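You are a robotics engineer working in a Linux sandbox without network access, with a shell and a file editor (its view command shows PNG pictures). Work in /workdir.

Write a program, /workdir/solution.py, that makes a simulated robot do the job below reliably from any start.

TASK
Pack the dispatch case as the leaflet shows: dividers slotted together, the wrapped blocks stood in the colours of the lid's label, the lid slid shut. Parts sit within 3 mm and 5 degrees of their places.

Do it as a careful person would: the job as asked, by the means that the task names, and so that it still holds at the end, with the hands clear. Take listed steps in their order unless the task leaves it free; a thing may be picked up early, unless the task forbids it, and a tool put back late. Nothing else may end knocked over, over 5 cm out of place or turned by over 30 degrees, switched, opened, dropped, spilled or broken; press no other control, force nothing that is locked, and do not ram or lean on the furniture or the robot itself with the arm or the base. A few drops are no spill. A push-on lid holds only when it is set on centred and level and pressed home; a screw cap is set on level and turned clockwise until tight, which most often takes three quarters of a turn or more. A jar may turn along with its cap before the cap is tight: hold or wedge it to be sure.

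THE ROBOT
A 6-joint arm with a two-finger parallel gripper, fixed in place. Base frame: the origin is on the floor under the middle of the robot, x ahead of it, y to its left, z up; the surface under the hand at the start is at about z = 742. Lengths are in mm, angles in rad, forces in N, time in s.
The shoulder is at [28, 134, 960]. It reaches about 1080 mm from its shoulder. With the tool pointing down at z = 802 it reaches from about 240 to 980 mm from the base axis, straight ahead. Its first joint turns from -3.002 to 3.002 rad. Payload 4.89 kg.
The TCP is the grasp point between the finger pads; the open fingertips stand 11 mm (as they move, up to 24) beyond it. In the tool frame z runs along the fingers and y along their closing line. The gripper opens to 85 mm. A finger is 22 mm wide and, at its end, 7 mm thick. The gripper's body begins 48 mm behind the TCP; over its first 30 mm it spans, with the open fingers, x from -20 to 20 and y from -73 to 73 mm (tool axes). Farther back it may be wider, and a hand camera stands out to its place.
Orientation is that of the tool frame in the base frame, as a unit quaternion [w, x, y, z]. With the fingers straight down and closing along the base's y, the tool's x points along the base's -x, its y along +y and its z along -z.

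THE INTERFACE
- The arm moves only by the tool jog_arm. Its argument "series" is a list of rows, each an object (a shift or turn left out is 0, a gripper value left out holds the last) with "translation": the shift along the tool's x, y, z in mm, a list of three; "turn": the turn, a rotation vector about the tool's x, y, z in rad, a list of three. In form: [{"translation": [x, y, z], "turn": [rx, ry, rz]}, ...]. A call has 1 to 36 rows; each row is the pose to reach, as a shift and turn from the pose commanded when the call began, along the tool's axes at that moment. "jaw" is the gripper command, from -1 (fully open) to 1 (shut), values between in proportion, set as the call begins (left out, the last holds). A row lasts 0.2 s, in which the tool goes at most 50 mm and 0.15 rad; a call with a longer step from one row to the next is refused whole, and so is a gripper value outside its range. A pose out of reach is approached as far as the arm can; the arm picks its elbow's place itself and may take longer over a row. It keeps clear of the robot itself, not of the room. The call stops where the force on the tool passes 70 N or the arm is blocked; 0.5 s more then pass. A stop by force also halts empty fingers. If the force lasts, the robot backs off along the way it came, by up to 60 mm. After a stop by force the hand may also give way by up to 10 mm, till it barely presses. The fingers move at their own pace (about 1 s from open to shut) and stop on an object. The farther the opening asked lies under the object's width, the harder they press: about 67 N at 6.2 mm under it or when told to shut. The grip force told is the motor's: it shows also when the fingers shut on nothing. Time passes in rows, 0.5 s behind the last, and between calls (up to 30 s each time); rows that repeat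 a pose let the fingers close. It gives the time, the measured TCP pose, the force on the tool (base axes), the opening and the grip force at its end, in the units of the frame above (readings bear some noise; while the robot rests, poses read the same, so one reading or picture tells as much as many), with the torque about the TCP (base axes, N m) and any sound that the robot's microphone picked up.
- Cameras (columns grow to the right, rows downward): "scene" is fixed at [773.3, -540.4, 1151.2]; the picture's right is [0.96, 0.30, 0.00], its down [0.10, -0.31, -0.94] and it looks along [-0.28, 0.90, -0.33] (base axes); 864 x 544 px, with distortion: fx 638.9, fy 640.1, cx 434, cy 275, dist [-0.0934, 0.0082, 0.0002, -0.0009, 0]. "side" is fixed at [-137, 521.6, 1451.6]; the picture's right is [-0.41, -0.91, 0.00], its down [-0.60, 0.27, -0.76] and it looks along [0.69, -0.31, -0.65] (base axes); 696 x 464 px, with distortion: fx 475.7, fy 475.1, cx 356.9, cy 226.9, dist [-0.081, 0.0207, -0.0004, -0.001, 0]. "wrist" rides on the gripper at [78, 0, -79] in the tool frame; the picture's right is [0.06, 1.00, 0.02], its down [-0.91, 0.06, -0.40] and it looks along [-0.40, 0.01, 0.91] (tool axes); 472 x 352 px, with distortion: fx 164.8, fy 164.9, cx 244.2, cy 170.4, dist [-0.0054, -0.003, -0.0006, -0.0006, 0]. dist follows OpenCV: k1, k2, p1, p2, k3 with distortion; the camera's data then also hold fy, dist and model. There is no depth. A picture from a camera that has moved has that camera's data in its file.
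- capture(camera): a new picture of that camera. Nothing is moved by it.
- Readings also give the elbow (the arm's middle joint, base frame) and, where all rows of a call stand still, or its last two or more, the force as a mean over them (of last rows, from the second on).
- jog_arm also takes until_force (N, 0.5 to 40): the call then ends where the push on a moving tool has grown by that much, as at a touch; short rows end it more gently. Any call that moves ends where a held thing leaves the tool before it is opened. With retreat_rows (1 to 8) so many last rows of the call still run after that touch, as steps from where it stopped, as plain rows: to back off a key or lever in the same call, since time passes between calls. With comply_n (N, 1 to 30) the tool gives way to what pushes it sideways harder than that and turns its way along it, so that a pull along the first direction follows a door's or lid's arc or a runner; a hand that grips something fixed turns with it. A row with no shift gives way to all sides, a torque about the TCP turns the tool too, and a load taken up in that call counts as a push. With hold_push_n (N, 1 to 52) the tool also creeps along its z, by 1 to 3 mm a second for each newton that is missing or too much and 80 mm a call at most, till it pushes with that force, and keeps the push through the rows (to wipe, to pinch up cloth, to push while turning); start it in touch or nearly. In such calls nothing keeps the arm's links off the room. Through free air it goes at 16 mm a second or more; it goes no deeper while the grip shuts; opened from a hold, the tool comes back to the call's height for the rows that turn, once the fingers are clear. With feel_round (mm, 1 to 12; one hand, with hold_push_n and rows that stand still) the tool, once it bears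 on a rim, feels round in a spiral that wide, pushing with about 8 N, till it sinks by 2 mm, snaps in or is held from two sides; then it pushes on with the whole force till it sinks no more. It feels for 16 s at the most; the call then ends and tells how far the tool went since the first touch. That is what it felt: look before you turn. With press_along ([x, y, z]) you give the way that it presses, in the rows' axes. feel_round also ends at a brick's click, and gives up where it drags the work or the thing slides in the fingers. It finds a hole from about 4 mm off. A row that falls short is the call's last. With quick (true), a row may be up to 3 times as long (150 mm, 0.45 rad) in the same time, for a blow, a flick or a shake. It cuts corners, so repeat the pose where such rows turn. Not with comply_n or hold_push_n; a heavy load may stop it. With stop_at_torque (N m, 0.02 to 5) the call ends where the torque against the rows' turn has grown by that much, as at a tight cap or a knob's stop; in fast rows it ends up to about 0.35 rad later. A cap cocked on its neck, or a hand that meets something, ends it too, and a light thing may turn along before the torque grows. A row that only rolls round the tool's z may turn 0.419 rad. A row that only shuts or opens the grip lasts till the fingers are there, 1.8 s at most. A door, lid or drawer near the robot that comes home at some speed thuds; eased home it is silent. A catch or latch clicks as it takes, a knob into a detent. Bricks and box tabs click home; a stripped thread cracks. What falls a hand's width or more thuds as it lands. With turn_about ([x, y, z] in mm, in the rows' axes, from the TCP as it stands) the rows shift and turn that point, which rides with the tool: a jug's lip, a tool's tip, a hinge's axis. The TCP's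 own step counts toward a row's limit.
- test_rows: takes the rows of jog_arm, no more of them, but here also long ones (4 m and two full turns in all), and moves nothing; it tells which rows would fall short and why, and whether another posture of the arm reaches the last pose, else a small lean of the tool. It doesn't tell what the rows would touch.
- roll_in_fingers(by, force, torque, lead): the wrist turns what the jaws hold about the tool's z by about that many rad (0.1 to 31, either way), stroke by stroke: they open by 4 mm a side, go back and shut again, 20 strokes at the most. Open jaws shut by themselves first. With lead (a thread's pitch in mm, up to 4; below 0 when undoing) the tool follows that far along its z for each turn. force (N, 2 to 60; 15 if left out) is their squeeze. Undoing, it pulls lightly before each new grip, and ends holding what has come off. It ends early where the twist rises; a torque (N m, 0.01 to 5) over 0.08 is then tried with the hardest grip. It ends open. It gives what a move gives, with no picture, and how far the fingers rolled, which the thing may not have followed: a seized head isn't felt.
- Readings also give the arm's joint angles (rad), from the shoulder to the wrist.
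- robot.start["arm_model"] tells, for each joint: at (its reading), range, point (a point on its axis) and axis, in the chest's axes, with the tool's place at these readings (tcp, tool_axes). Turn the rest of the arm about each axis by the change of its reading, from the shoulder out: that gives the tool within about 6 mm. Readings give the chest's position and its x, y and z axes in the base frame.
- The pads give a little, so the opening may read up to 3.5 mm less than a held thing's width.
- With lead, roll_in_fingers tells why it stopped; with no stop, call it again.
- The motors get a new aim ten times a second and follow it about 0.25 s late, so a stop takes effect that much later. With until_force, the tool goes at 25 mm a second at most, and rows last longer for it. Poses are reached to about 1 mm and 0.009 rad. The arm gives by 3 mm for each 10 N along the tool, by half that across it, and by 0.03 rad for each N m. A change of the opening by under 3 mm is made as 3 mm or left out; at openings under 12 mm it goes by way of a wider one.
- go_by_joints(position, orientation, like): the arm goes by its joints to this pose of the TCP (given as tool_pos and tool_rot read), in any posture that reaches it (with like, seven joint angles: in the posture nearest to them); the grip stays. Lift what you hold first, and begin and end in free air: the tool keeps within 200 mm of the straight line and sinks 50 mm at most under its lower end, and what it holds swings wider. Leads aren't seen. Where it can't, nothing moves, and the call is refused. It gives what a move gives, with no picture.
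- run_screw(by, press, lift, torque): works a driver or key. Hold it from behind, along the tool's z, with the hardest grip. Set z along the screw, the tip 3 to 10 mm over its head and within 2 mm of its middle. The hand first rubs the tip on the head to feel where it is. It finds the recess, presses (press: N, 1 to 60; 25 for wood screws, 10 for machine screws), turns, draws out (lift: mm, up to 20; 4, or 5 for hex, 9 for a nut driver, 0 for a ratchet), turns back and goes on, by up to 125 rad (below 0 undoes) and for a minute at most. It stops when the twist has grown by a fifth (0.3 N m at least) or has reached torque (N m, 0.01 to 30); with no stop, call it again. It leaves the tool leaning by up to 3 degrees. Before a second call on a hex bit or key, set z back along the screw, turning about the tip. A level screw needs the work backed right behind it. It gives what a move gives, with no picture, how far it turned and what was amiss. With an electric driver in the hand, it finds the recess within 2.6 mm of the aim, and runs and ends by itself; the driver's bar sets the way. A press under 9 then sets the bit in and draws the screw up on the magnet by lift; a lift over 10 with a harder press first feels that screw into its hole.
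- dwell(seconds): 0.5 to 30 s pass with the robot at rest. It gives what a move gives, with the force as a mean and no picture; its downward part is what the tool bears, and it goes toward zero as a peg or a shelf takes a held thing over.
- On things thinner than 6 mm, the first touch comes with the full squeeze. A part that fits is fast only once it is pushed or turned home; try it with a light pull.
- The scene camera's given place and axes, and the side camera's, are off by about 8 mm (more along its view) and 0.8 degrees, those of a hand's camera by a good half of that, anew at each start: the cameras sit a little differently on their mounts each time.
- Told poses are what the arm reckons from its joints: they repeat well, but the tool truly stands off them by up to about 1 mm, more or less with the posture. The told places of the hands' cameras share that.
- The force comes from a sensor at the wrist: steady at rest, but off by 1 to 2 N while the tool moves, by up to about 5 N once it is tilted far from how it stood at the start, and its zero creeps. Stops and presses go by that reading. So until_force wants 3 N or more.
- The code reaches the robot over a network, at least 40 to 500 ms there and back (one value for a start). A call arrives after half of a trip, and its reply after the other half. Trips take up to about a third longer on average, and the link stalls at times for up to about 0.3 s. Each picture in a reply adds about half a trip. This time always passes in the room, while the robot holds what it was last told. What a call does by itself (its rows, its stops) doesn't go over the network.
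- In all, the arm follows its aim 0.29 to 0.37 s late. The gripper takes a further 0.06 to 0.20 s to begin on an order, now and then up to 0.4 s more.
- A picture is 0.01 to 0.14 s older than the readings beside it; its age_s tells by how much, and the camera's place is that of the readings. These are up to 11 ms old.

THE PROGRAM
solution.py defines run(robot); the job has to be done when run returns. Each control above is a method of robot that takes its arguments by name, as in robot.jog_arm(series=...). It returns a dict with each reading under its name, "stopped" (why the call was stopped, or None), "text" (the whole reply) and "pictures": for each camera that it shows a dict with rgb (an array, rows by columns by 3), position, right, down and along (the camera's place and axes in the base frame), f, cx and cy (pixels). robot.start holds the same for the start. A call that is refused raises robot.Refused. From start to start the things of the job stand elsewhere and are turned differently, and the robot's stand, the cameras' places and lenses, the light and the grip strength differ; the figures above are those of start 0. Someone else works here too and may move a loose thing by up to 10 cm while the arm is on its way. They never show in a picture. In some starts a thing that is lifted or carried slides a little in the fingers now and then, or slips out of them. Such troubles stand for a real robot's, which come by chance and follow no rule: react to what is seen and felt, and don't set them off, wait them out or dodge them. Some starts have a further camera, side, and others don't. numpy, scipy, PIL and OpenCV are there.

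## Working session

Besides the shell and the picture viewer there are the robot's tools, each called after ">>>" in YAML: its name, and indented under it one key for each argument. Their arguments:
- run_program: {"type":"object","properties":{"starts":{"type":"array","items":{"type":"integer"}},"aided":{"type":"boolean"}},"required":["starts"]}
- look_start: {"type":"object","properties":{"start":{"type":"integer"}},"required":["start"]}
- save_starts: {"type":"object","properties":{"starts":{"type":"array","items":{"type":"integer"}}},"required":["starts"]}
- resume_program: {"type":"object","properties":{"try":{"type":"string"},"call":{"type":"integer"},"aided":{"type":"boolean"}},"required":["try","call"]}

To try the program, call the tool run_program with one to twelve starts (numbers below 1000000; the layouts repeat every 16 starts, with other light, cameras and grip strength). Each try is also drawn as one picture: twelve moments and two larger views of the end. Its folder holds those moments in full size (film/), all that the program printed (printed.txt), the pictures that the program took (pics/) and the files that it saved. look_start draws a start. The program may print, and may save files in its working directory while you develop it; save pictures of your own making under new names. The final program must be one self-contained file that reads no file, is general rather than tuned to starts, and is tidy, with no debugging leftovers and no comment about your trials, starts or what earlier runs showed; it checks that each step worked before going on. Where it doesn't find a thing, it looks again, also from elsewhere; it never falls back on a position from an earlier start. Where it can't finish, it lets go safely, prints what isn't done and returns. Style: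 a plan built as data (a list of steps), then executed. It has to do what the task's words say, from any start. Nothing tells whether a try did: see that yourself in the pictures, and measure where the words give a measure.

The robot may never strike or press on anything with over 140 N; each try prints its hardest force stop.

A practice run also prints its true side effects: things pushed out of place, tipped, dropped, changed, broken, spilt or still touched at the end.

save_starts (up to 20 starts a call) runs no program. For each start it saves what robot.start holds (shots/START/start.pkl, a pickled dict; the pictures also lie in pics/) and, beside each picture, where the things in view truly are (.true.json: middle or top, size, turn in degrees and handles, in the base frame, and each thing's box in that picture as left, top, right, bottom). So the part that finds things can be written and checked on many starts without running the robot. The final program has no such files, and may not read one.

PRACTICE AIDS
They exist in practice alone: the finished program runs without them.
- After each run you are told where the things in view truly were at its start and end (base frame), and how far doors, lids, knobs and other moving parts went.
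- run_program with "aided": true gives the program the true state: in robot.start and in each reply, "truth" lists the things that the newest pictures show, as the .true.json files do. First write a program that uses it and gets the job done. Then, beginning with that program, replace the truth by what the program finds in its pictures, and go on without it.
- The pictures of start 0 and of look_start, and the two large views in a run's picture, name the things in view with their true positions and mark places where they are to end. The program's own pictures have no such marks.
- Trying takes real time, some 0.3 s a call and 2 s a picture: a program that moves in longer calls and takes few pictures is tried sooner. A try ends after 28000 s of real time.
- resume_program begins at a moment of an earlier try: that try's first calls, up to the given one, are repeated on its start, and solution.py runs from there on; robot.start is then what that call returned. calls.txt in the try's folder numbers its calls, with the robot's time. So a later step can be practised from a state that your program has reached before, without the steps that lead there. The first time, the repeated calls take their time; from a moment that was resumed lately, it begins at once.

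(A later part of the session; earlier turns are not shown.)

View /workdir/dev/a.png

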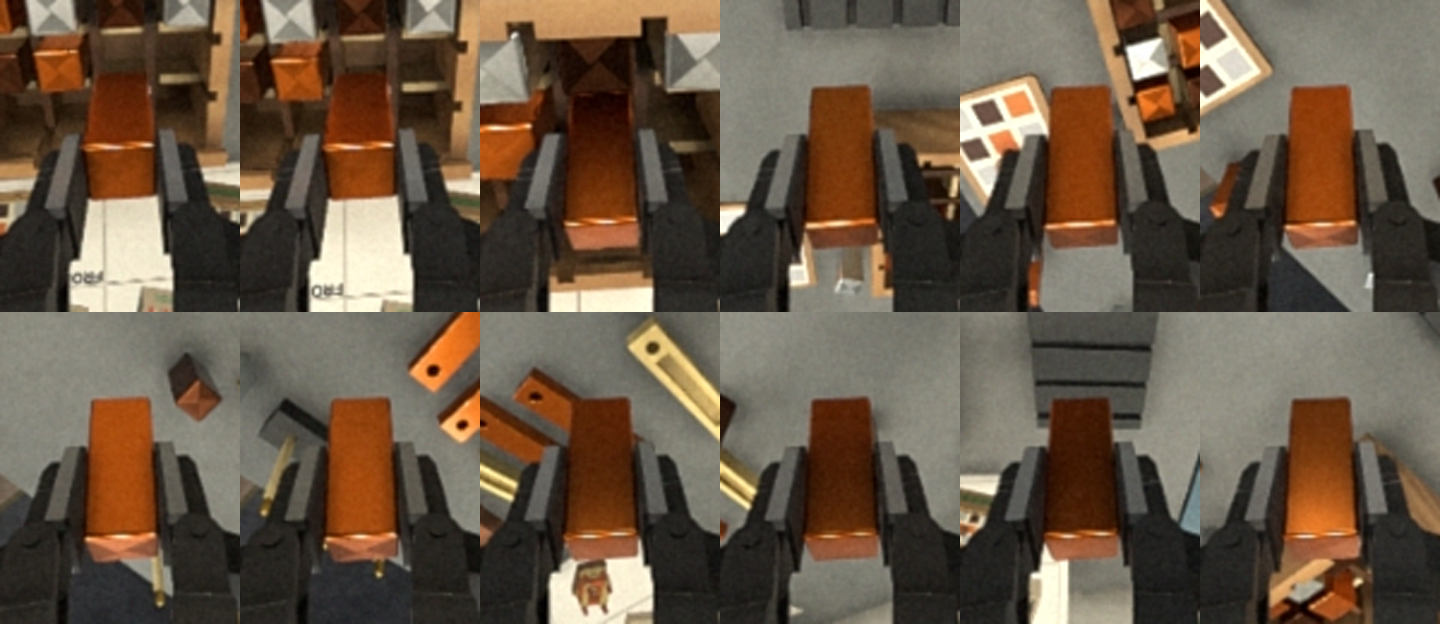

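```bash
cd /workdir && wc -l src/*.py && cat src/p1_arm.py src/p2_shapes.py
```

```text
  207 src/p1_arm.py
  203 src/p2_shapes.py
  347 src/p3_vision.py
  372 src/p4_bench.py
  685 src/p5_skills.py
   46 src/p6_plan.py
 1860 total
"""Pack the dispatch case: slot the dividers in, stand the blocks as the lid's label shows, slide the lid shut.

Lengths are in mm, angles in rad, forces in N. A pose is a 4 x 4 matrix in the base frame.
"""
from contextlib import suppress
from copy import copy
from dataclasses import dataclass, replace
from functools import lru_cache
from itertools import combinations, groupby, islice, product

import cv2
import numpy as np
from scipy.ndimage import map_coordinates
from scipy.spatial.transform import Rotation

PI = np.pi
UP = np.array([0.0, 0.0, 1.0])


class Trouble(Exception):
    """A step did not go as it should; it may be tried again."""


class NoRoom(Trouble):
    """There is no place to draw a thing to."""


# ---------------------------------------------------------------- poses

def wrap(angle, period=2 * PI):
    return (angle + period / 2) % period - period / 2


def unit(angle):
    return np.array([np.cos(angle), np.sin(angle)])


def shift(x=0.0, y=0.0, z=0.0):
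    pose = np.eye(4)
    pose[:3, 3] = x, y, z
    return pose


def turn(x=0.0, y=0.0, z=0.0):
    pose = np.eye(4)
    pose[:3, :3] = cv2.Rodrigues(np.array([x, y, z], float))[0]
    return pose


def inv(pose):
    out = np.eye(4)
    out[:3, :3] = pose[:3, :3].T
    out[:3, 3] = -pose[:3, :3].T @ pose[:3, 3]
    return out


def apply(pose, points):
    return np.asarray(points) @ pose[:3, :3].T + pose[:3, 3]


def rotvec(pose):
    return Rotation.from_matrix(pose[:3, :3]).as_rotvec()


def yaw_of(pose):
    """The heading of a pose's x axis, taken from its y axis so that a lean about y doesn't matter."""
    return np.arctan2(-pose[0, 1], pose[1, 1])


def up_axis(pose):
    """The one of a pose's own six axis directions that points most upward."""
    return np.sign(pose[2, :3]) * (np.arange(3) == np.abs(pose[2, :3]).argmax())


def pointing_down(x, y, z, yaw, lean=0.0):
    """A tool pose with the hand camera towards `yaw`; `lean` swings the fingers away from the camera's side."""
    return shift(x, y, z) @ turn(z=yaw) @ turn(x=PI) @ turn(y=-lean)


def backed_off(tool, by):
    """A tool pose drawn back as steeply as is possible without moving the pads sideways."""
    way = UP - tool[:3, 1] * tool[2, 1]
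    return shift(*by * way / np.linalg.norm(way)) @ tool


# ---------------------------------------------------------------- the arm

UPPER_ARM, FOREARM, WRIST_ASIDE, WRIST_LINK, HAND_LENGTH = 425.0, 392.0, 134.0, 100.0, 242.0
ROLL_LIMIT, LEAST_REACH = 2.9, 300.0
FULL_OPENING, FINGER_HALF = 85.0, 11.0
LEAST_SHIFT, LEAST_TURN = 1.0, np.radians(0.5)


def fingertip(opening):
    """How far the fingertips stand beyond the TCP: they swing on links of 57.5 mm."""
    return np.sqrt(57.5 ** 2 - (opening / 2 - 5.7) ** 2) - 33.0


class Arm:
    """Moves the tool to poses in the base frame and keeps the latest readings."""

    def __init__(self, robot):
        self.robot = robot
        start = robot.start
        self.shoulder = np.add(start["chest position"], start["arm_model"]["point"][0])
        self.read(start)
        self.aim = self.pose.copy()

    def read(self, reply):
        w, x, y, z = reply["tool_rot"]
        self.pose = shift(*reply["tool_pos"])
        self.pose[:3, :3] = Rotation.from_quat([x, y, z, w]).as_matrix()
        self.opening, self.squeeze = reply["opening"], reply["gripper_force"]
        self.force = np.array(reply.get("mean force", reply["ft_force"]), float)

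    def bearing(self, point):
        return np.arctan2(point[1] - self.shoulder[1], point[0] - self.shoulder[0])

    def wrist(self, pose):
        """Where the three wrist joints lie at a tool pose, from the hand inward."""
        last = pose[:3, 3] - HAND_LENGTH * pose[:3, 2]
        x, y, _ = last - self.shoulder
        pan = np.arctan2(y, x) - np.arcsin(min(1.0, WRIST_ASIDE / np.hypot(x, y)))
        aside = np.array([-np.sin(pan), np.cos(pan), 0.0])
        link = np.cross(pose[:3, 2], aside)
        middle = last - WRIST_LINK * link / np.linalg.norm(link)
        return np.array([last, middle, middle - WRIST_ASIDE * aside])

    def posture(self, pose):
        """For a tool pose: the last joint's angle, and the reach that the arm has to spare."""
        last, middle, first = self.wrist(pose)
        x, z, link = pose[:3, 0], pose[:3, 2], last - middle
        return np.arctan2(x @ np.cross(link, z), -x @ link), UPPER_ARM + FOREARM - np.linalg.norm(first - self.shoulder)

    def reaches(self, *poses):
        return all(abs(roll) < ROLL_LIMIT and spare > 5 for roll, spare in map(self.posture, poses))

    def nearer(self, pose, by):
        return shift(*-by * unit(self.bearing(pose[:3, 3]))) @ pose

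    def within_reach(self, pose, spare=5):
        """The pose, drawn towards the shoulder as far as is needed to leave that much reach to spare."""
        for _ in range(150):
            if self.posture(pose)[1] < spare:
                pose = self.nearer(pose, 5)
        return pose

    def path(self, start, goal, step=45.0):
        """Poses `step` mm apart on the straight way to the goal, rolling the way round that the last joint allows."""
        axis = np.cross(start[:3, 2], goal[:3, 2])
        swing = axis / np.sinc(np.arctan2(np.linalg.norm(axis), start[:3, 2] @ goal[:3, 2]) / PI)
        twist = yaw_of(inv(turn(*swing) @ start) @ goal)
        before, untwisted, after = (self.posture(pose)[0] for pose in (start, goal @ turn(z=-twist), goal))
        about = after - before - wrap(untwisted - before)
        twist = about + wrap(twist - about)
        way = goal[:3, 3] - start[:3, 3]
        count = int(max(np.linalg.norm(way) / step, np.linalg.norm([twist, *swing]) / 0.145) - 1e-6) + 1
        poses = []
        for part in np.arange(1, count + 1) / count:
            pose = turn(*swing * part) @ start @ turn(z=twist * part)
            pose[:3, 3] = start[:3, 3] + way * part
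            poses.append(pose)
        return poses

    def follow(self, poses, **options):
        """Goes through the poses, one row each. False if the arm stopped or fell short."""
        for first in range(0, len(poses), 36):
            part = poses[first:first + 36]
            steps = [inv(self.aim) @ pose for pose in part]
            rows = [{"translation": s[:3, 3].tolist(), "turn": rotvec(s).tolist()} for s in steps]
            try:
                reply = self.robot.jog_arm(series=rows, **options)
            except self.robot.Refused as refusal:
                raise Trouble(f"the arm refused a move: {refusal}") from refusal
            self.read(reply)
            if reply["stopped"] or "out of reach" in reply["text"]:
                self.aim = self.pose.copy()
                return False
            self.aim = part[-1]
        return True

    def move(self, goal, step=45.0, rest=0, **options):
        """Goes straight to the goal by `step` mm a row and stands there for `rest` rows."""
        return self.follow(self.path(self.aim, goal, step) + [goal] * rest, **options)

    def move_by(self, way, **options):
        return self.move(shift(*way) @ self.aim, **options)

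    def correct(self, error, **options):
        """Makes up for an error, given in the tool's frame, in whole steps of the arm. Returns the steps made."""
        shifts, turns = np.fix(error[:3, 3] / LEAST_SHIFT + 0.4 * np.sign(error[:3, 3])), rotvec(error) / LEAST_TURN
        turns = np.fix(turns + 0.4 * np.sign(turns))
        steps = np.abs([shifts, turns]).max()
        if steps and not self.move(self.aim @ shift(*shifts * LEAST_SHIFT) @ turn(*turns * LEAST_TURN), **options):
            raise Trouble("the hand met something")
        return steps

    def jaws(self, opening):
        self.follow([self.aim], jaw=jaw_command(opening))

    def mean_squeeze(self):
        return np.mean([self.robot.dwell(seconds=0.5)["gripper_force"] for _ in range(3)] + [self.squeeze])


def jaw_command(opening):
    return float(np.clip(1 - 2 * opening / FULL_OPENING, -1, 1))


# ---------------------------------------------------------------- the parts
# Nominal sizes; all parts share one scale, which is measured. A part's origin is under its middle.
# The case's x axis points to the end where the lid enters; its green stripe is on the -y side.

PITCH, BOARD = 35.0, 6.0
CASE_X, CASE_Y, WALL = 77.5, 60.0, 10.5
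FLOOR, SILL, LIP, RIM = 8.0, 68.8, 76.3, 81.3
GROOVE_HALF, GROOVE_DEPTH = 3.6, 4.8
DIVIDER_HALF = {"long": 70.7, "short": 53.2}
DIVIDER_TOP = 33.0
NOTCHES = {"long": (-1, 0, 1), "short": (-0.5, 0.5)}
NOTCH_HALF, CHAMFER = 3.2, 2.0
BLOCK_SIDE, BLOCK_TOP, BLOCK_BEVEL = 25.0, 58.0, 0.5
LID_X, LID_Y = 71.8, 52.9
LABEL_PITCH, LABEL_CELL = np.array([33.0, 29.15]), np.array([11.87, 10.98])
KNOB_WIDTH, KNOB_TOP = 20.0, 28.0
COLUMNS, ROWS = (-1.5, -0.5, 0.5, 1.5), (1, 0, -1)
COUNTS = {"long": 2, "short": 3, "block": 12}
RACK_X, RACK_Y, RACK_TOP = 48.0, 85.0, 13.0
LEAFLET_HALF, LEAFLET_BACK, LEAFLET_TOP = 220.0, 150.0, 295.0


class Shape:
    """Points along a part's edges, each with its edge's direction, and the boxes that make up its bulk."""

    def __init__(self, edges, boxes, top):
        points, directions = [], []
        for a, b in np.array(edges, float):
            length = np.linalg.norm(b - a)
            count = max(1, int((length - 1.5) / 2.5))
            along = (np.arange(count) - (count - 1) / 2) * 2.5
            points.append((a + b) / 2 + np.outer(along, (b - a) / length))
            directions.append(np.tile((b - a) / length, (count, 1)))
        self.points, self.directions = np.vstack(points), np.vstack(directions)
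        self.boxes = np.sort(np.array(boxes, float), axis=1)
        self.top = top


def rectangle(x0, x1, y0, y1, z):
    corners = [(x0, y0, z), (x1, y0, z), (x1, y1, z), (x0, y1, z)]
    return [(corners[k - 1], corners[k]) for k in range(4)]


def uprights(x, y, z0, z1):
    return [((a, b, z0), (a, b, z1)) for a in (-x, x) for b in (-y, y)]


def block_shape():
    x, foot, top = BLOCK_SIDE / 2 - BLOCK_BEVEL, BLOCK_BEVEL, BLOCK_TOP - BLOCK_BEVEL
    edges = rectangle(-x, x, -x, x, top) + rectangle(-x, x, -x, x, foot) + uprights(x, x, foot, top)
    return Shape(edges, [((-x, -x, foot), (x, x, top))], top)


def grooved_line(half, across, grooves):
    """The inner edge of a wall seen from above, as points (along the wall, across it)."""
    deep = across + np.sign(across) * GROOVE_DEPTH
    line = [(-half, across)]
    for a, b in ((g * PITCH - GROOVE_HALF, g * PITCH + GROOVE_HALF) for g in grooves):
        line += [(a, across), (a, deep), (b, deep), (b, across)]
    return line + [(half, across)]


def case_shape():
    x, y = CASE_X - WALL, CASE_Y - WALL
    lines = [[(b, a, z) for a, b in grooved_line(y, side * x, (-0.5, 0.5))] for side, z in ((-1, RIM), (1, SILL))]
    lines += [[(CASE_X, -y, SILL), (CASE_X, y, SILL)], [(-CASE_X, -CASE_Y, RIM), (-CASE_X, CASE_Y, RIM)]]
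    boxes = [((-CASE_X, -CASE_Y, 0), (CASE_X, CASE_Y, FLOOR)), ((-CASE_X, -CASE_Y, 0), (-x, CASE_Y, RIM)),
             ((x, -CASE_Y, 0), (CASE_X, CASE_Y, SILL))]
    for side in (-1, 1):
        line = grooved_line(x, side * y, (-1, 0, 1))[:-1]
        line += [(CASE_X, side * y), (CASE_X, side * CASE_Y), (-CASE_X, side * CASE_Y)]
        lines.append([(a, b, RIM) for a, b in line])
        boxes.append(((-CASE_X, side * y, 0), (CASE_X, side * CASE_Y, RIM)))
    edges = [pair for line in lines for pair in zip(line, line[1:])]
    return Shape(edges + uprights(CASE_X, CASE_Y, 0, RIM), boxes, RIM)


def divider_shape(kind):
    """A standing divider, without its foot, which the rack may hide. The long ones have their notches up."""
    x, y, top = DIVIDER_HALF[kind], BOARD / 2, DIVIDER_TOP
    if kind == "long":
        ends = [-x] + [g * PITCH + side * (NOTCH_HALF + CHAMFER) for g in NOTCHES[kind] for side in (-1, 1)] + [x]
        edges = uprights(x, y, CHAMFER, top)
    else:
        ends, edges = [CHAMFER / 2 - x, x - CHAMFER / 2], uprights(x, y, 0, top - CHAMFER)
    edges += [edge for a, b in zip(ends[::2], ends[1::2]) for edge in rectangle(a, b, -y, y, top)]
    return Shape(edges, [((-x, -y, 0), (x, y, top))], top)


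def fallen_divider_shape(kind):
    """A divider with the whole outline of both its faces."""
    x, y, top = DIVIDER_HALF[kind], BOARD / 2, DIVIDER_TOP
    notch = [(NOTCH_HALF, top / 2), (NOTCH_HALF, top - CHAMFER), (NOTCH_HALF + CHAMFER, top)]
    outline = [(x, top), (x, CHAMFER), (x - CHAMFER, 0), (CHAMFER - x, 0), (-x, CHAMFER), (-x, top)]
    outline += [(g * PITCH + side * a, z) for g in NOTCHES[kind] for side in (-1, 1) for a, z in notch[::side]]
    faces = [[(a, side * y, z if kind == "long" else top - z) for a, z in outline] for side in (-1, 1)]
    edges = [(face[k - 1], face[k]) for face in faces for k in range(len(face))]
    return Shape(edges, [((-x, -y, 0), (x, y, top))], top)


def lid_shape():
    (px, py), (cx, cy), r = LABEL_PITCH, LABEL_CELL, KNOB_WIDTH / 2 + 2
    edges = rectangle(-LID_X, LID_X, -LID_Y, LID_Y, BOARD) + rectangle(-2 * px, 2 * px, -1.5 * py, 1.5 * py, BOARD)
    for i, j in product(COLUMNS, ROWS):
        edges += rectangle(i * px - cx, i * px + cx, j * py - cy, j * py + cy, BOARD)
    return Shape(edges, [((-LID_X, -LID_Y, 0), (LID_X, LID_Y, BOARD)), ((-r, -r, 0), (r, r, KNOB_TOP))], BOARD)


def rack_shape():
    x, y, z = RACK_X, RACK_Y, RACK_TOP
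    sides = [-y] + [slot * PITCH + side * GROOVE_HALF for slot in range(-2, 3) for side in (-1, 1)] + [y]
    edges = [edge for a, b in zip(sides[::2], sides[1::2]) for edge in rectangle(-x, x, a, b, z)]
    return Shape(edges, [((-x, -y, 0), (x, y, z))], z)


def leaflet_shape():
    x, y, z = LEAFLET_HALF, LEAFLET_BACK, LEAFLET_TOP
    edges = [((-x, 0, 0), (x, 0, 0)), ((-x, 0, 0), (-x, y, z)), ((x, 0, 0), (x, y, z))]
    return Shape(edges, [((-x, y * k / 20, 0), (x, y + 20, z * (k + 1) / 20)) for k in range(22)], 0.0)


SHAPES = {"case": case_shape(), "lid": lid_shape(), "block": block_shape(), "rack": rack_shape(),
          "leaflet": leaflet_shape(), **{kind: divider_shape(kind) for kind in NOTCHES}}
FALLEN_SHAPES = {**SHAPES, **{kind: fallen_divider_shape(kind) for kind in NOTCHES}}


@dataclass(eq=False)
class Thing:
    kind: str
    pose: np.ndarray
    scale: float = 1.0
    score: float = 0.0
    colour: str = ""
    fallen: bool = False

    @property
    def shape(self):
        return (FALLEN_SHAPES if self.fallen else SHAPES)[self.kind]

    @property
    def middle(self):
        """The pose of the thing's middle in its own frame."""
        return shift(*self.shape.boxes[0].mean(0) * self.scale)

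    @property
    def centre(self):
        return (self.pose @ self.middle)[:3, 3]

    @property
    def xy(self):
        return self.pose[:2, 3]

    def at(self, x=0.0, y=0.0, z=0.0):
        """The pose of a point of the thing, given in nominal sizes."""
        return self.pose @ shift(x * self.scale, y * self.scale, z * self.scale)

    def points(self, nominal):
        return apply(self.pose, np.asarray(nominal, float) * self.scale)

    def outline(self):
        return self.points(self.shape.points[::2])

    def flipped(self):
        return self.nudged(self.middle @ turn(x=PI) @ inv(self.middle))

    def twins(self):
        """The thing in all the poses in which it looks the same."""
        ends, period = ([self, self.flipped()], PI / 2) if self.kind == "block" else ([self], PI)
        return [end.nudged(turn(z=yaw)) for end in ends for yaw in np.arange(0, 2 * PI, period)]

    def resting(self, up):
        """The thing set down over the origin, with its own axis `up` pointing up."""
        low, high = self.shape.boxes[0] * self.scale
        height = np.abs(up) @ (high - low) / 2 + low[2]
        righting = turn(x=PI) if up[2] < 0 else turn(*np.cross(up, UP) * PI / 2)
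        return replace(self, pose=shift(z=height) @ righting @ inv(self.middle), fallen=up[2] < 1)

    def may_be(self, other):
        single = self.kind in ("case", "lid", "leaflet")
        apart = np.linalg.norm(self.centre - other.centre)
        return (self.kind, self.fallen) == (other.kind, other.fallen) and (single or apart < 24)

    def moved(self, motion):
        return replace(self, pose=motion @ self.pose)

    def nudged(self, motion):
        return replace(self, pose=self.pose @ motion)

    def distances(self, points):
        """How far the points are from the thing; below 0 inside it."""
        local, boxes = apply(inv(self.pose), points), self.shape.boxes[:, :, None] * self.scale
        out = np.maximum(boxes[:, 0] - local, local - boxes[:, 1])
        return (np.linalg.norm(np.maximum(out, 0), axis=2) + np.minimum(out.max(2), 0)).min(0)

    def hides(self, eye, points, margin=-0.3):
        """Which of the points the thing covers, seen from `eye`."""
        eye, points = (apply(inv(self.pose), p) / self.scale for p in (eye, points))
        boxes = self.shape.boxes + np.array([[-margin], [margin]])
        hits = (boxes[:, :, None] - eye) / (points - eye + 1e-9)
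        enter, leave = hits.min(1).max(2), hits.max(1).min(2)
        return ((enter < leave) & (enter < 1) & (leave > 0)).any(0)
```

```bash
cd /workdir && cat src/p3_vision.py
```

```text
# ---------------------------------------------------------------- pictures

def hand_hulls(opening):
    """The hand as convex solids in the tool frame, each given by its corners."""
    half, tip = opening / 2, fingertip(opening)
    sections = [[(11, half, tip), (11, half + 7, tip), (8, half + 14, tip - 8), (11, half, tip - 46),
                 (8, half + 15, tip - 46)],
                [(14, half, tip - 40), (14, half + 35, tip - 46), (14, 72, -62), (14, 75, -85), (20, 4, -85),
                 (20, half, tip - 60)],
                [(20, 0, -48), (20, 20, -48), (38, 0, -85), (38, 45, -85)]]
    return [np.array([(a * x, b * y, z) for x, y, z in section for a in (-1, 1)])
            for section in sections for b in (-1, 1)]


@lru_cache
def hand_points(opening):
    """Points all over the hand, its camera and the wrist, in the tool frame."""
    boxes = [((20, 100), (-25, 25), (-115, -70)), ((-62, -30), (-25, 25), (-120, -73)),
             ((-45, 45), (-45, 45), (-300, -120))]
    hulls = hand_hulls(opening) + [np.array(list(product(*box))) for box in boxes]
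    lines = [np.linspace(a, b, 5) for hull in hulls for a, b in combinations(hull, 2)]
    return np.unique(np.vstack(lines).round(1), axis=0)


def told_pose(picture):
    pose = shift(*picture["position"])
    pose[:3, :3] = Rotation.from_matrix(np.array([picture["right"], picture["down"], picture["along"]]).T).as_matrix()
    return pose


class View:
    """A hand camera picture. `bracket` is the camera's told pose on the tool; the shared `mount` corrects it."""

    def __init__(self, picture, bracket, mount, opening):
        self.told, self.mount = told_pose(picture), mount
        self.tool = self.told @ inv(bracket)
        self.focal = np.array([picture["f"], picture.get("fy", picture["f"])])
        self.centre = np.array([picture["cx"], picture["cy"]])
        self.dist = np.array(picture.get("dist", np.zeros(5)), float)
        self.rgb = np.asarray(picture["rgb"], np.float32)
        self.covers, self.ground = [], np.zeros(3)
        hand = np.zeros(self.rgb.shape[:2], np.uint8)
        for hull in hand_hulls(opening):
            local = apply(inv(self.pose) @ self.tool, hull)
            corners = local[:, :2] / np.maximum(local[:, 2:], 3.0) * self.focal + self.centre
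            cv2.fillConvexPoly(hand, cv2.convexHull(corners.round().astype(np.int32)), 1)
        self.free = cv2.dilate(hand, np.ones((7, 7), np.uint8)) == 0
        self.free[:3] = self.free[-3:] = self.free[:, :3] = self.free[:, -3:] = False

    @property
    def pose(self):
        return self.told @ self.mount

    def moved(self, motion):
        view = copy(self)
        view.told = motion @ self.told
        return view

    def pixels(self, local):
        """Where points given in the camera's frame fall in the picture."""
        depth = np.maximum(local[..., 2], np.hypot(local[..., 0], local[..., 1]) / 2.6 + 1e-6)
        x, y = local[..., 0] / depth, local[..., 1] / depth
        k1, k2, p1, p2, k3 = self.dist
        r2 = x * x + y * y
        radial = 1 + r2 * (k1 + r2 * (k2 + r2 * k3))
        u = x * radial + 2 * p1 * x * y + p2 * (r2 + 2 * x * x)
        v = y * radial + 2 * p2 * x * y + p1 * (r2 + 2 * y * y)
        return np.stack([u, v], -1) * self.focal + self.centre

    def shows(self, local):
        """Pixels of points in the camera's frame, and which of them are in the picture and clear of the hand."""
        uv = self.pixels(local)
        rows, columns = self.free.shape
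        seen = self.free[np.clip(uv[..., 1] + 0.5, 0, rows - 1).astype(int),
                         np.clip(uv[..., 0] + 0.5, 0, columns - 1).astype(int)]
        return uv, seen & (np.hypot(local[..., 0], local[..., 1]) < 1.7 * local[..., 2])

    def colours(self, points):
        """The colours at points in the base frame (an array of rows by columns), and which points are seen."""
        uv, seen = self.shows(apply(inv(self.pose), points))
        return cv2.remap(self.rgb, uv.astype(np.float32), None, cv2.INTER_LINEAR, None, cv2.BORDER_REPLICATE), seen

    def tones(self, points):
        """Like `colours`, but as logarithms and against the colour of the bench top."""
        colours, seen = self.colours(points)
        return np.log(colours + 10) - self.ground, seen

    def balance(self, ground, z):
        """Takes the commonest colour near `ground` for that of the bench top: the exposure varies."""
        self.ground = ground
        tones, seen = self.tones(plane_grid(self.pose[:2, 3], 300, z, 6))
        tones, mode = np.vstack([tones[seen], np.zeros((20, 3))]), np.zeros(3)
        for _ in range(8):
            off = tones - mode
            weights = np.exp(-0.5 * ((off - 0.7 * off.mean(1, keepdims=True)) ** 2).sum(1) / 0.06 ** 2)
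            mode = weights @ tones / weights.sum()
        self.ground = ground + mode

    def smooth(self, uv):
        return np.stack([map_coordinates(self.rgb[..., c], [uv[..., 1], uv[..., 0]], order=3, prefilter=False,
                                         mode="nearest") for c in range(3)], -1)

    def edges_near(self, uv, normals, reach):
        """For each pixel the offset along its normal to the likeliest edge within reach, and that edge's contrast."""
        steps = np.arange(-reach - 1, reach + 1.01, 0.5)
        at, aside = uv[:, None] + normals[:, None] * steps[:, None], normals[:, None, ::-1] * (0.5, -0.5)
        left, right = self.smooth(at + aside), self.smooth(at - aside)
        profile = (left + right) / 2
        slope = np.linalg.norm(profile[:, 2:] - profile[:, :-2], axis=2)
        before, here, after = slope[:, :-2], slope[:, 1:-1], slope[:, 2:]
        offsets = steps[2:-2] + 0.25 * (after - before) / np.maximum(2 * here - before - after, 1e-6)
        askew = np.linalg.norm(left - right, axis=2)[:, 2:-2]
        contrast = np.sqrt(np.maximum(0, here ** 2 - 4 * askew ** 2)) / (1.5 + 0.025 * profile[:, 2:-2].mean(2))
        contrast *= (here >= before) & (here > after)
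        best = (contrast / (contrast + 3) * np.exp(-0.5 * (steps[2:-2] / reach) ** 2)).argmax(1)
        rows = np.arange(len(uv))
        return np.clip(offsets[rows, best], -reach, reach), contrast[rows, best]


# ---------------------------------------------------------------- fitting shapes to pictures

class Match:
    """The edges found in one view near those that a thing would show."""

    def __init__(self, view, thing, camera, reach):
        points = thing.points(thing.shape.points)
        local = apply(inv(camera), points)
        uv, seen = view.shows(local)
        along = view.pixels(local + thing.shape.directions @ (inv(camera) @ thing.pose)[:3, :3].T) - uv
        length = np.linalg.norm(along, axis=1)
        seen &= ~thing.hides(camera[:3, 3], points) & (length > 0.1)
        for cover in view.covers:
            if not cover.may_be(thing):
                seen &= ~cover.hides(camera[:3, 3], points, 2.0)
        self.view, self.nominal = view, thing.shape.points[seen]
        self.normals = along[seen, ::-1] * (1, -1) / length[seen, None]
        self.offsets, contrast = view.edges_near(uv[seen], self.normals, reach)
        self.found = uv[seen] + self.normals * self.offsets[:, None]
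        self.share = np.minimum(1.0, length[seen] / 0.6)
        self.weights = self.share * contrast ** 2 / (contrast ** 2 + 1)

    def misses(self, thing, camera):
        uv = self.view.pixels(apply(inv(camera) @ thing.pose, self.nominal * thing.scale))
        return ((uv - self.found) * self.normals).sum(1)


def fit(views, arrange, spread, reaches):
    """Finds the parameters with which things best lie on the edges in the views.

    `arrange(x)` gives a (thing, camera pose) for each view; `spread` is how far each parameter may be from 0.
    Returns the parameters and the share of the things' edges that the views bear out.
    """
    spread = np.array(spread, float)
    x = np.zeros(len(spread))
    for reach in reaches:
        matches = [Match(view, *placed, reach) for view, placed in zip(views, arrange(x))]
        weights = np.concatenate([m.weights for m in matches])

        def misses(at):
            return np.concatenate([m.misses(*placed) for m, placed in zip(matches, arrange(at))])

        start = misses(x)
        slopes = np.array([(misses(x + d) - start) / 1e-3 for d in np.diag(spread) * 1e-3]).T
        change = np.zeros(len(x))
        for width in reach * np.array([1.0, 0.5, 0.3, 0.25, 0.25]):
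            trust = 4 * weights / (1 + ((start + slopes @ change) / width) ** 2)
            normal = slopes.T @ (slopes * trust[:, None]) + np.eye(len(x))
            change = -np.linalg.solve(normal, slopes.T @ (trust * start) + x / spread)
        x = x + change * spread
    borne = weights * np.exp(-0.5 * (misses(x) / 0.7) ** 2)
    return x, borne.sum() / (sum(m.share.sum() for m in matches) + 5)


def settle(thing, views, spread=(6, 6, 0, 0, 0, 0.15, 0), reaches=(4, 2.5, 1.5), pivot=np.eye(4)):
    """The thing, fitted to the views. `spread` frees its x, y, z, its turns about them at `pivot`, and its scale."""
    spread = np.array(spread, float)
    free = spread > 0

    def placed(x):
        d = np.zeros(7)
        d[free] = x
        pose = thing.pose @ pivot @ shift(*d[:3]) @ turn(*d[3:6]) @ inv(pivot)
        return replace(thing, pose=pose, scale=thing.scale + d[6])

    cameras = [view.pose for view in views]
    x, score = fit(views, lambda x: product([placed(x)], cameras), spread[free], reaches)
    return replace(placed(x), score=score)


def surest_first(things):
    return sorted(things, key=lambda thing: -thing.score)


def best_fit(guesses, views, *how):
    return max((settle(guess, views, *how) for guess in guesses), key=lambda thing: thing.score, default=None)


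def calibrate(mount, sightings, reaches):
    """Fits the camera's mount, the bench's height, the scale and the things' places to (thing, view) pairs."""
    things = list({id(thing): thing for thing, _ in sightings}.values())

    def mounted(x):
        return mount @ shift(*x[:3]) @ turn(*x[3:6])

    def placed(x):
        return [replace(thing, pose=thing.pose @ shift(a, b, x[6]) @ turn(z=c), scale=thing.scale + x[7])
                for thing, (a, b, c) in zip(things, x[8:].reshape(-1, 3))]

    def arrange(x):
        moved, correction = placed(x), mounted(x)
        return [(moved[things.index(thing)], view.told @ correction) for thing, view in sightings]

    spread = [4, 4, 4, 0.01, 0.01, 0.01, 10, 0.03] + [10, 10, 0.05] * len(things)
    x, score = fit([view for _, view in sightings], arrange, spread, reaches)
    for thing, moved in zip(things, placed(x)):
        thing.pose, thing.scale = moved.pose, moved.scale
    mount[:] = mounted(x)
    return score


def plane_grid(middle, radius, z, cell):
    ticks = np.arange(-int(radius / cell), int(radius / cell) + 1) * cell
    x, y = np.meshgrid(middle[0] + ticks, middle[1] + ticks)
    return np.dstack([x, y, np.full_like(x, z)])


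def edge_field(views, grid, cover):
    """The edges that the views agree on in a level plane, as complex numbers of twice the edge normal's angle."""
    total, count = np.zeros(grid.shape[:2], np.complex64), np.zeros(grid.shape[:2], np.float32)
    for view in views:
        colours, seen = view.colours(grid)
        if cover:
            seen &= ~cover.hides(view.pose[:3, 3], grid.reshape(-1, 3), 2.0).reshape(seen.shape)
        seen = cv2.erode(seen.astype(np.uint8), np.ones((3, 3), np.uint8))
        way = grid - view.pose[:3, 3]
        weight = seen * np.minimum(1.0, 300 ** 2 * np.abs(way[..., 2]) / np.linalg.norm(way, axis=2) ** 3)
        tones = cv2.GaussianBlur(np.log(colours + 30), (0, 0), 0.6)
        dx, dy = cv2.Scharr(tones, -1, 1, 0) / 32, cv2.Scharr(tones, -1, 0, 1) / 32
        energy = cv2.dilate((dx * dx + dy * dy).sum(2), np.ones((3, 3), np.uint8))
        total += weight * ((dx + 1j * dy) ** 2).sum(2) / (energy + 0.035 ** 2)
        count += weight
    return total / np.maximum(count + 0.1, 0.3)


def candidates(model, views, middle, radius, z, count, cell=2.0, period=PI, cover=None):
    """The places within `radius` of `middle` where the top face of the model, set down at height z, fits best."""
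    points = model.points(model.shape.points)
    top = points[:, 2].max() if model.fallen else model.shape.top * model.scale
    on_top = np.isclose(points[:, 2], top)
    points = points[on_top] @ (1, 1j, 0) / cell
    normals = -(model.shape.directions[on_top] @ model.pose[:3, :3].T @ (1, 1j, 0)) ** 2
    size = int(np.abs(points).max()) + 2
    grid = plane_grid(middle, radius + size * cell, z + top, cell)
    edges = edge_field(views, grid, cover)
    planes = [np.ascontiguousarray(part, np.float32) for part in (edges.real, edges.imag)]
    best, best_yaw = np.full(edges.shape, -1.0, np.float32), np.zeros(edges.shape)
    for yaw in np.linspace(0, period, int(period * size / 1.6), endpoint=False):
        at = points * np.exp(1j * yaw) + size * (1 + 1j)
        kernel = np.zeros((2 * size + 1,) * 2, complex)
        np.add.at(kernel, (at.imag.round().astype(int), at.real.round().astype(int)), normals * np.exp(2j * yaw))
        score = sum(cv2.filter2D(plane, -1, np.float32(part / len(points)), borderType=cv2.BORDER_CONSTANT)
                    for plane, part in zip(planes, (kernel.real, kernel.imag)))
        best_yaw[score > best] = yaw
        best = np.maximum(best, score)
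    best[np.linalg.norm(grid[..., :2] - middle, axis=2) > radius] = -1
    found = []
    while len(found) < count and best.max() > 0.05:
        at = np.unravel_index(best.argmax(), best.shape)
        found.append(replace(model.moved(shift(*grid[at][:2], z) @ turn(z=best_yaw[at])), score=float(best[at])))
        cv2.circle(best, (int(at[1]), int(at[0])), 7, -1, -1)
    return found


def slanted_candidates(model, views, site, slants):
    """Like `candidates`, but round the pose `site`, in level planes and in those that rise any way at the slants."""
    found = []
    for slant, yaw in [(0, 0), *product(slants, np.arange(8) * PI / 4)]:
        plane, span = site @ turn(z=yaw) @ turn(y=slant), 45 * np.cos(slant) + 110 * np.sin(slant)
        from_plane = [view.moved(inv(plane)) for view in views]
        for depth in np.arange(-span, span, 9):
            found += [guess.moved(plane) for guess in candidates(model, from_plane, (0, 0), 120, depth, 2, 3)]
    return found


# ---------------------------------------------------------------- colours
# Each colour as its red and its red over blue, both against the bench top, and how far each may be off.

TONES = {
    "label": {"copper": (0.4, 1.15, 0.9, 0.9), "silver": (0.26, 0.0, 0.8, 0.5), "dark": (-0.45, 0.39, 0.7, 0.6)},
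    "block": {"copper": (-0.33, 1.95, 0.8, 1.2), "silver": (-0.3, 0.04, 0.8, 0.45), "dark": (-1.02, 1.08, 0.8, 1.2)},
    "long": {"cream": (0.5, 0.33, 0.55, 0.42)},
    "short": {"brown": (-0.1, 0.56, 0.75, 0.38)},
    "leaflet": {"white": (0.5, 0.1, 0.42, 0.4)},
}
SWATCHES = {
    "block": list(product((-6, 0, 6), (-6, 0, 6), range(9, 55, 9))),
    "long": [(x, 0, 31.5) for x in (-60, -55, -50, -22, -17, -12, 12, 17, 22, 50, 55, 60)],
    "short": [(x, 0, 31.5) for x in range(-44, 45, 8)],
    "leaflet": [(x, 0.5 * z, z) for x in range(-180, 181, 20) for z in (6, 18)],
}
FACE_SWATCH = list(product((-44, -26, -9, 9, 26, 44), (0,), (8, 16, 25)))


def tone_at(points, views, glare=0):
    """The red and the red over blue that the views show at the points, of which `glare` percent may look too pale."""
    red, _, blue = np.vstack([tones[seen] for tones, seen in (view.tones(points[None]) for view in views)]).T
    if not len(red):
        return np.full(2, np.inf)
    return np.array([np.percentile(red, 50 - glare / 2), np.percentile(red - blue, 50 + glare / 2)])


def tone_of(thing, views):
    swatch = FACE_SWATCH if thing.fallen and thing.kind in NOTCHES else SWATCHES[thing.kind]
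    return tone_at(thing.points(swatch), views, 50 if thing.kind == "block" else 0)


def colour_name(tone, palette):
    """The colour of the palette that a tone is nearest to; empty if it is near none."""
    off = {name: np.linalg.norm((tone - known[:2]) / known[2:]) for name, known in palette.items()}
    return min(off, key=off.get) if min(off.values()) < 1 else ""


def read_label(lid, views):
    """The colour that the lid's label shows for each cell."""
    label = {}
    for column, row in product(COLUMNS, ROWS):
        x, y = LABEL_PITCH * (column, row)
        swatch = lid.points([(x + np.sign(x) * a, y + b, BOARD) for a in (3, 7) for b in (-5, 0, 5)])
        label[column, row] = colour_name(tone_at(swatch, views), TONES["label"])
    return label


def relief(views, grid, cover):
    """How high whatever stands on each point of the bench may be, going by where the views show the bare top."""
    heights, standing = np.zeros(grid.shape[:2]), np.ones(grid.shape[:2], bool)
    for level in range(0, 150, 10):
        looks = bare = 0
        for view in views:
            tones, seen = view.tones(grid + level * UP)
            seen[standing & seen] = ~cover.hides(view.pose[:3, 3], grid[standing & seen] + level * UP, 3.0)
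            shade = tones.mean(2)
            tint = np.linalg.norm(tones - shade[..., None], axis=2)
            looks, bare = looks + seen, bare + (seen & (tint < 0.09) & (-0.45 < shade) & (shade < 0.2))
        standing &= bare <= 0.25 * looks
        heights[standing] = level + 10
    return heights
```

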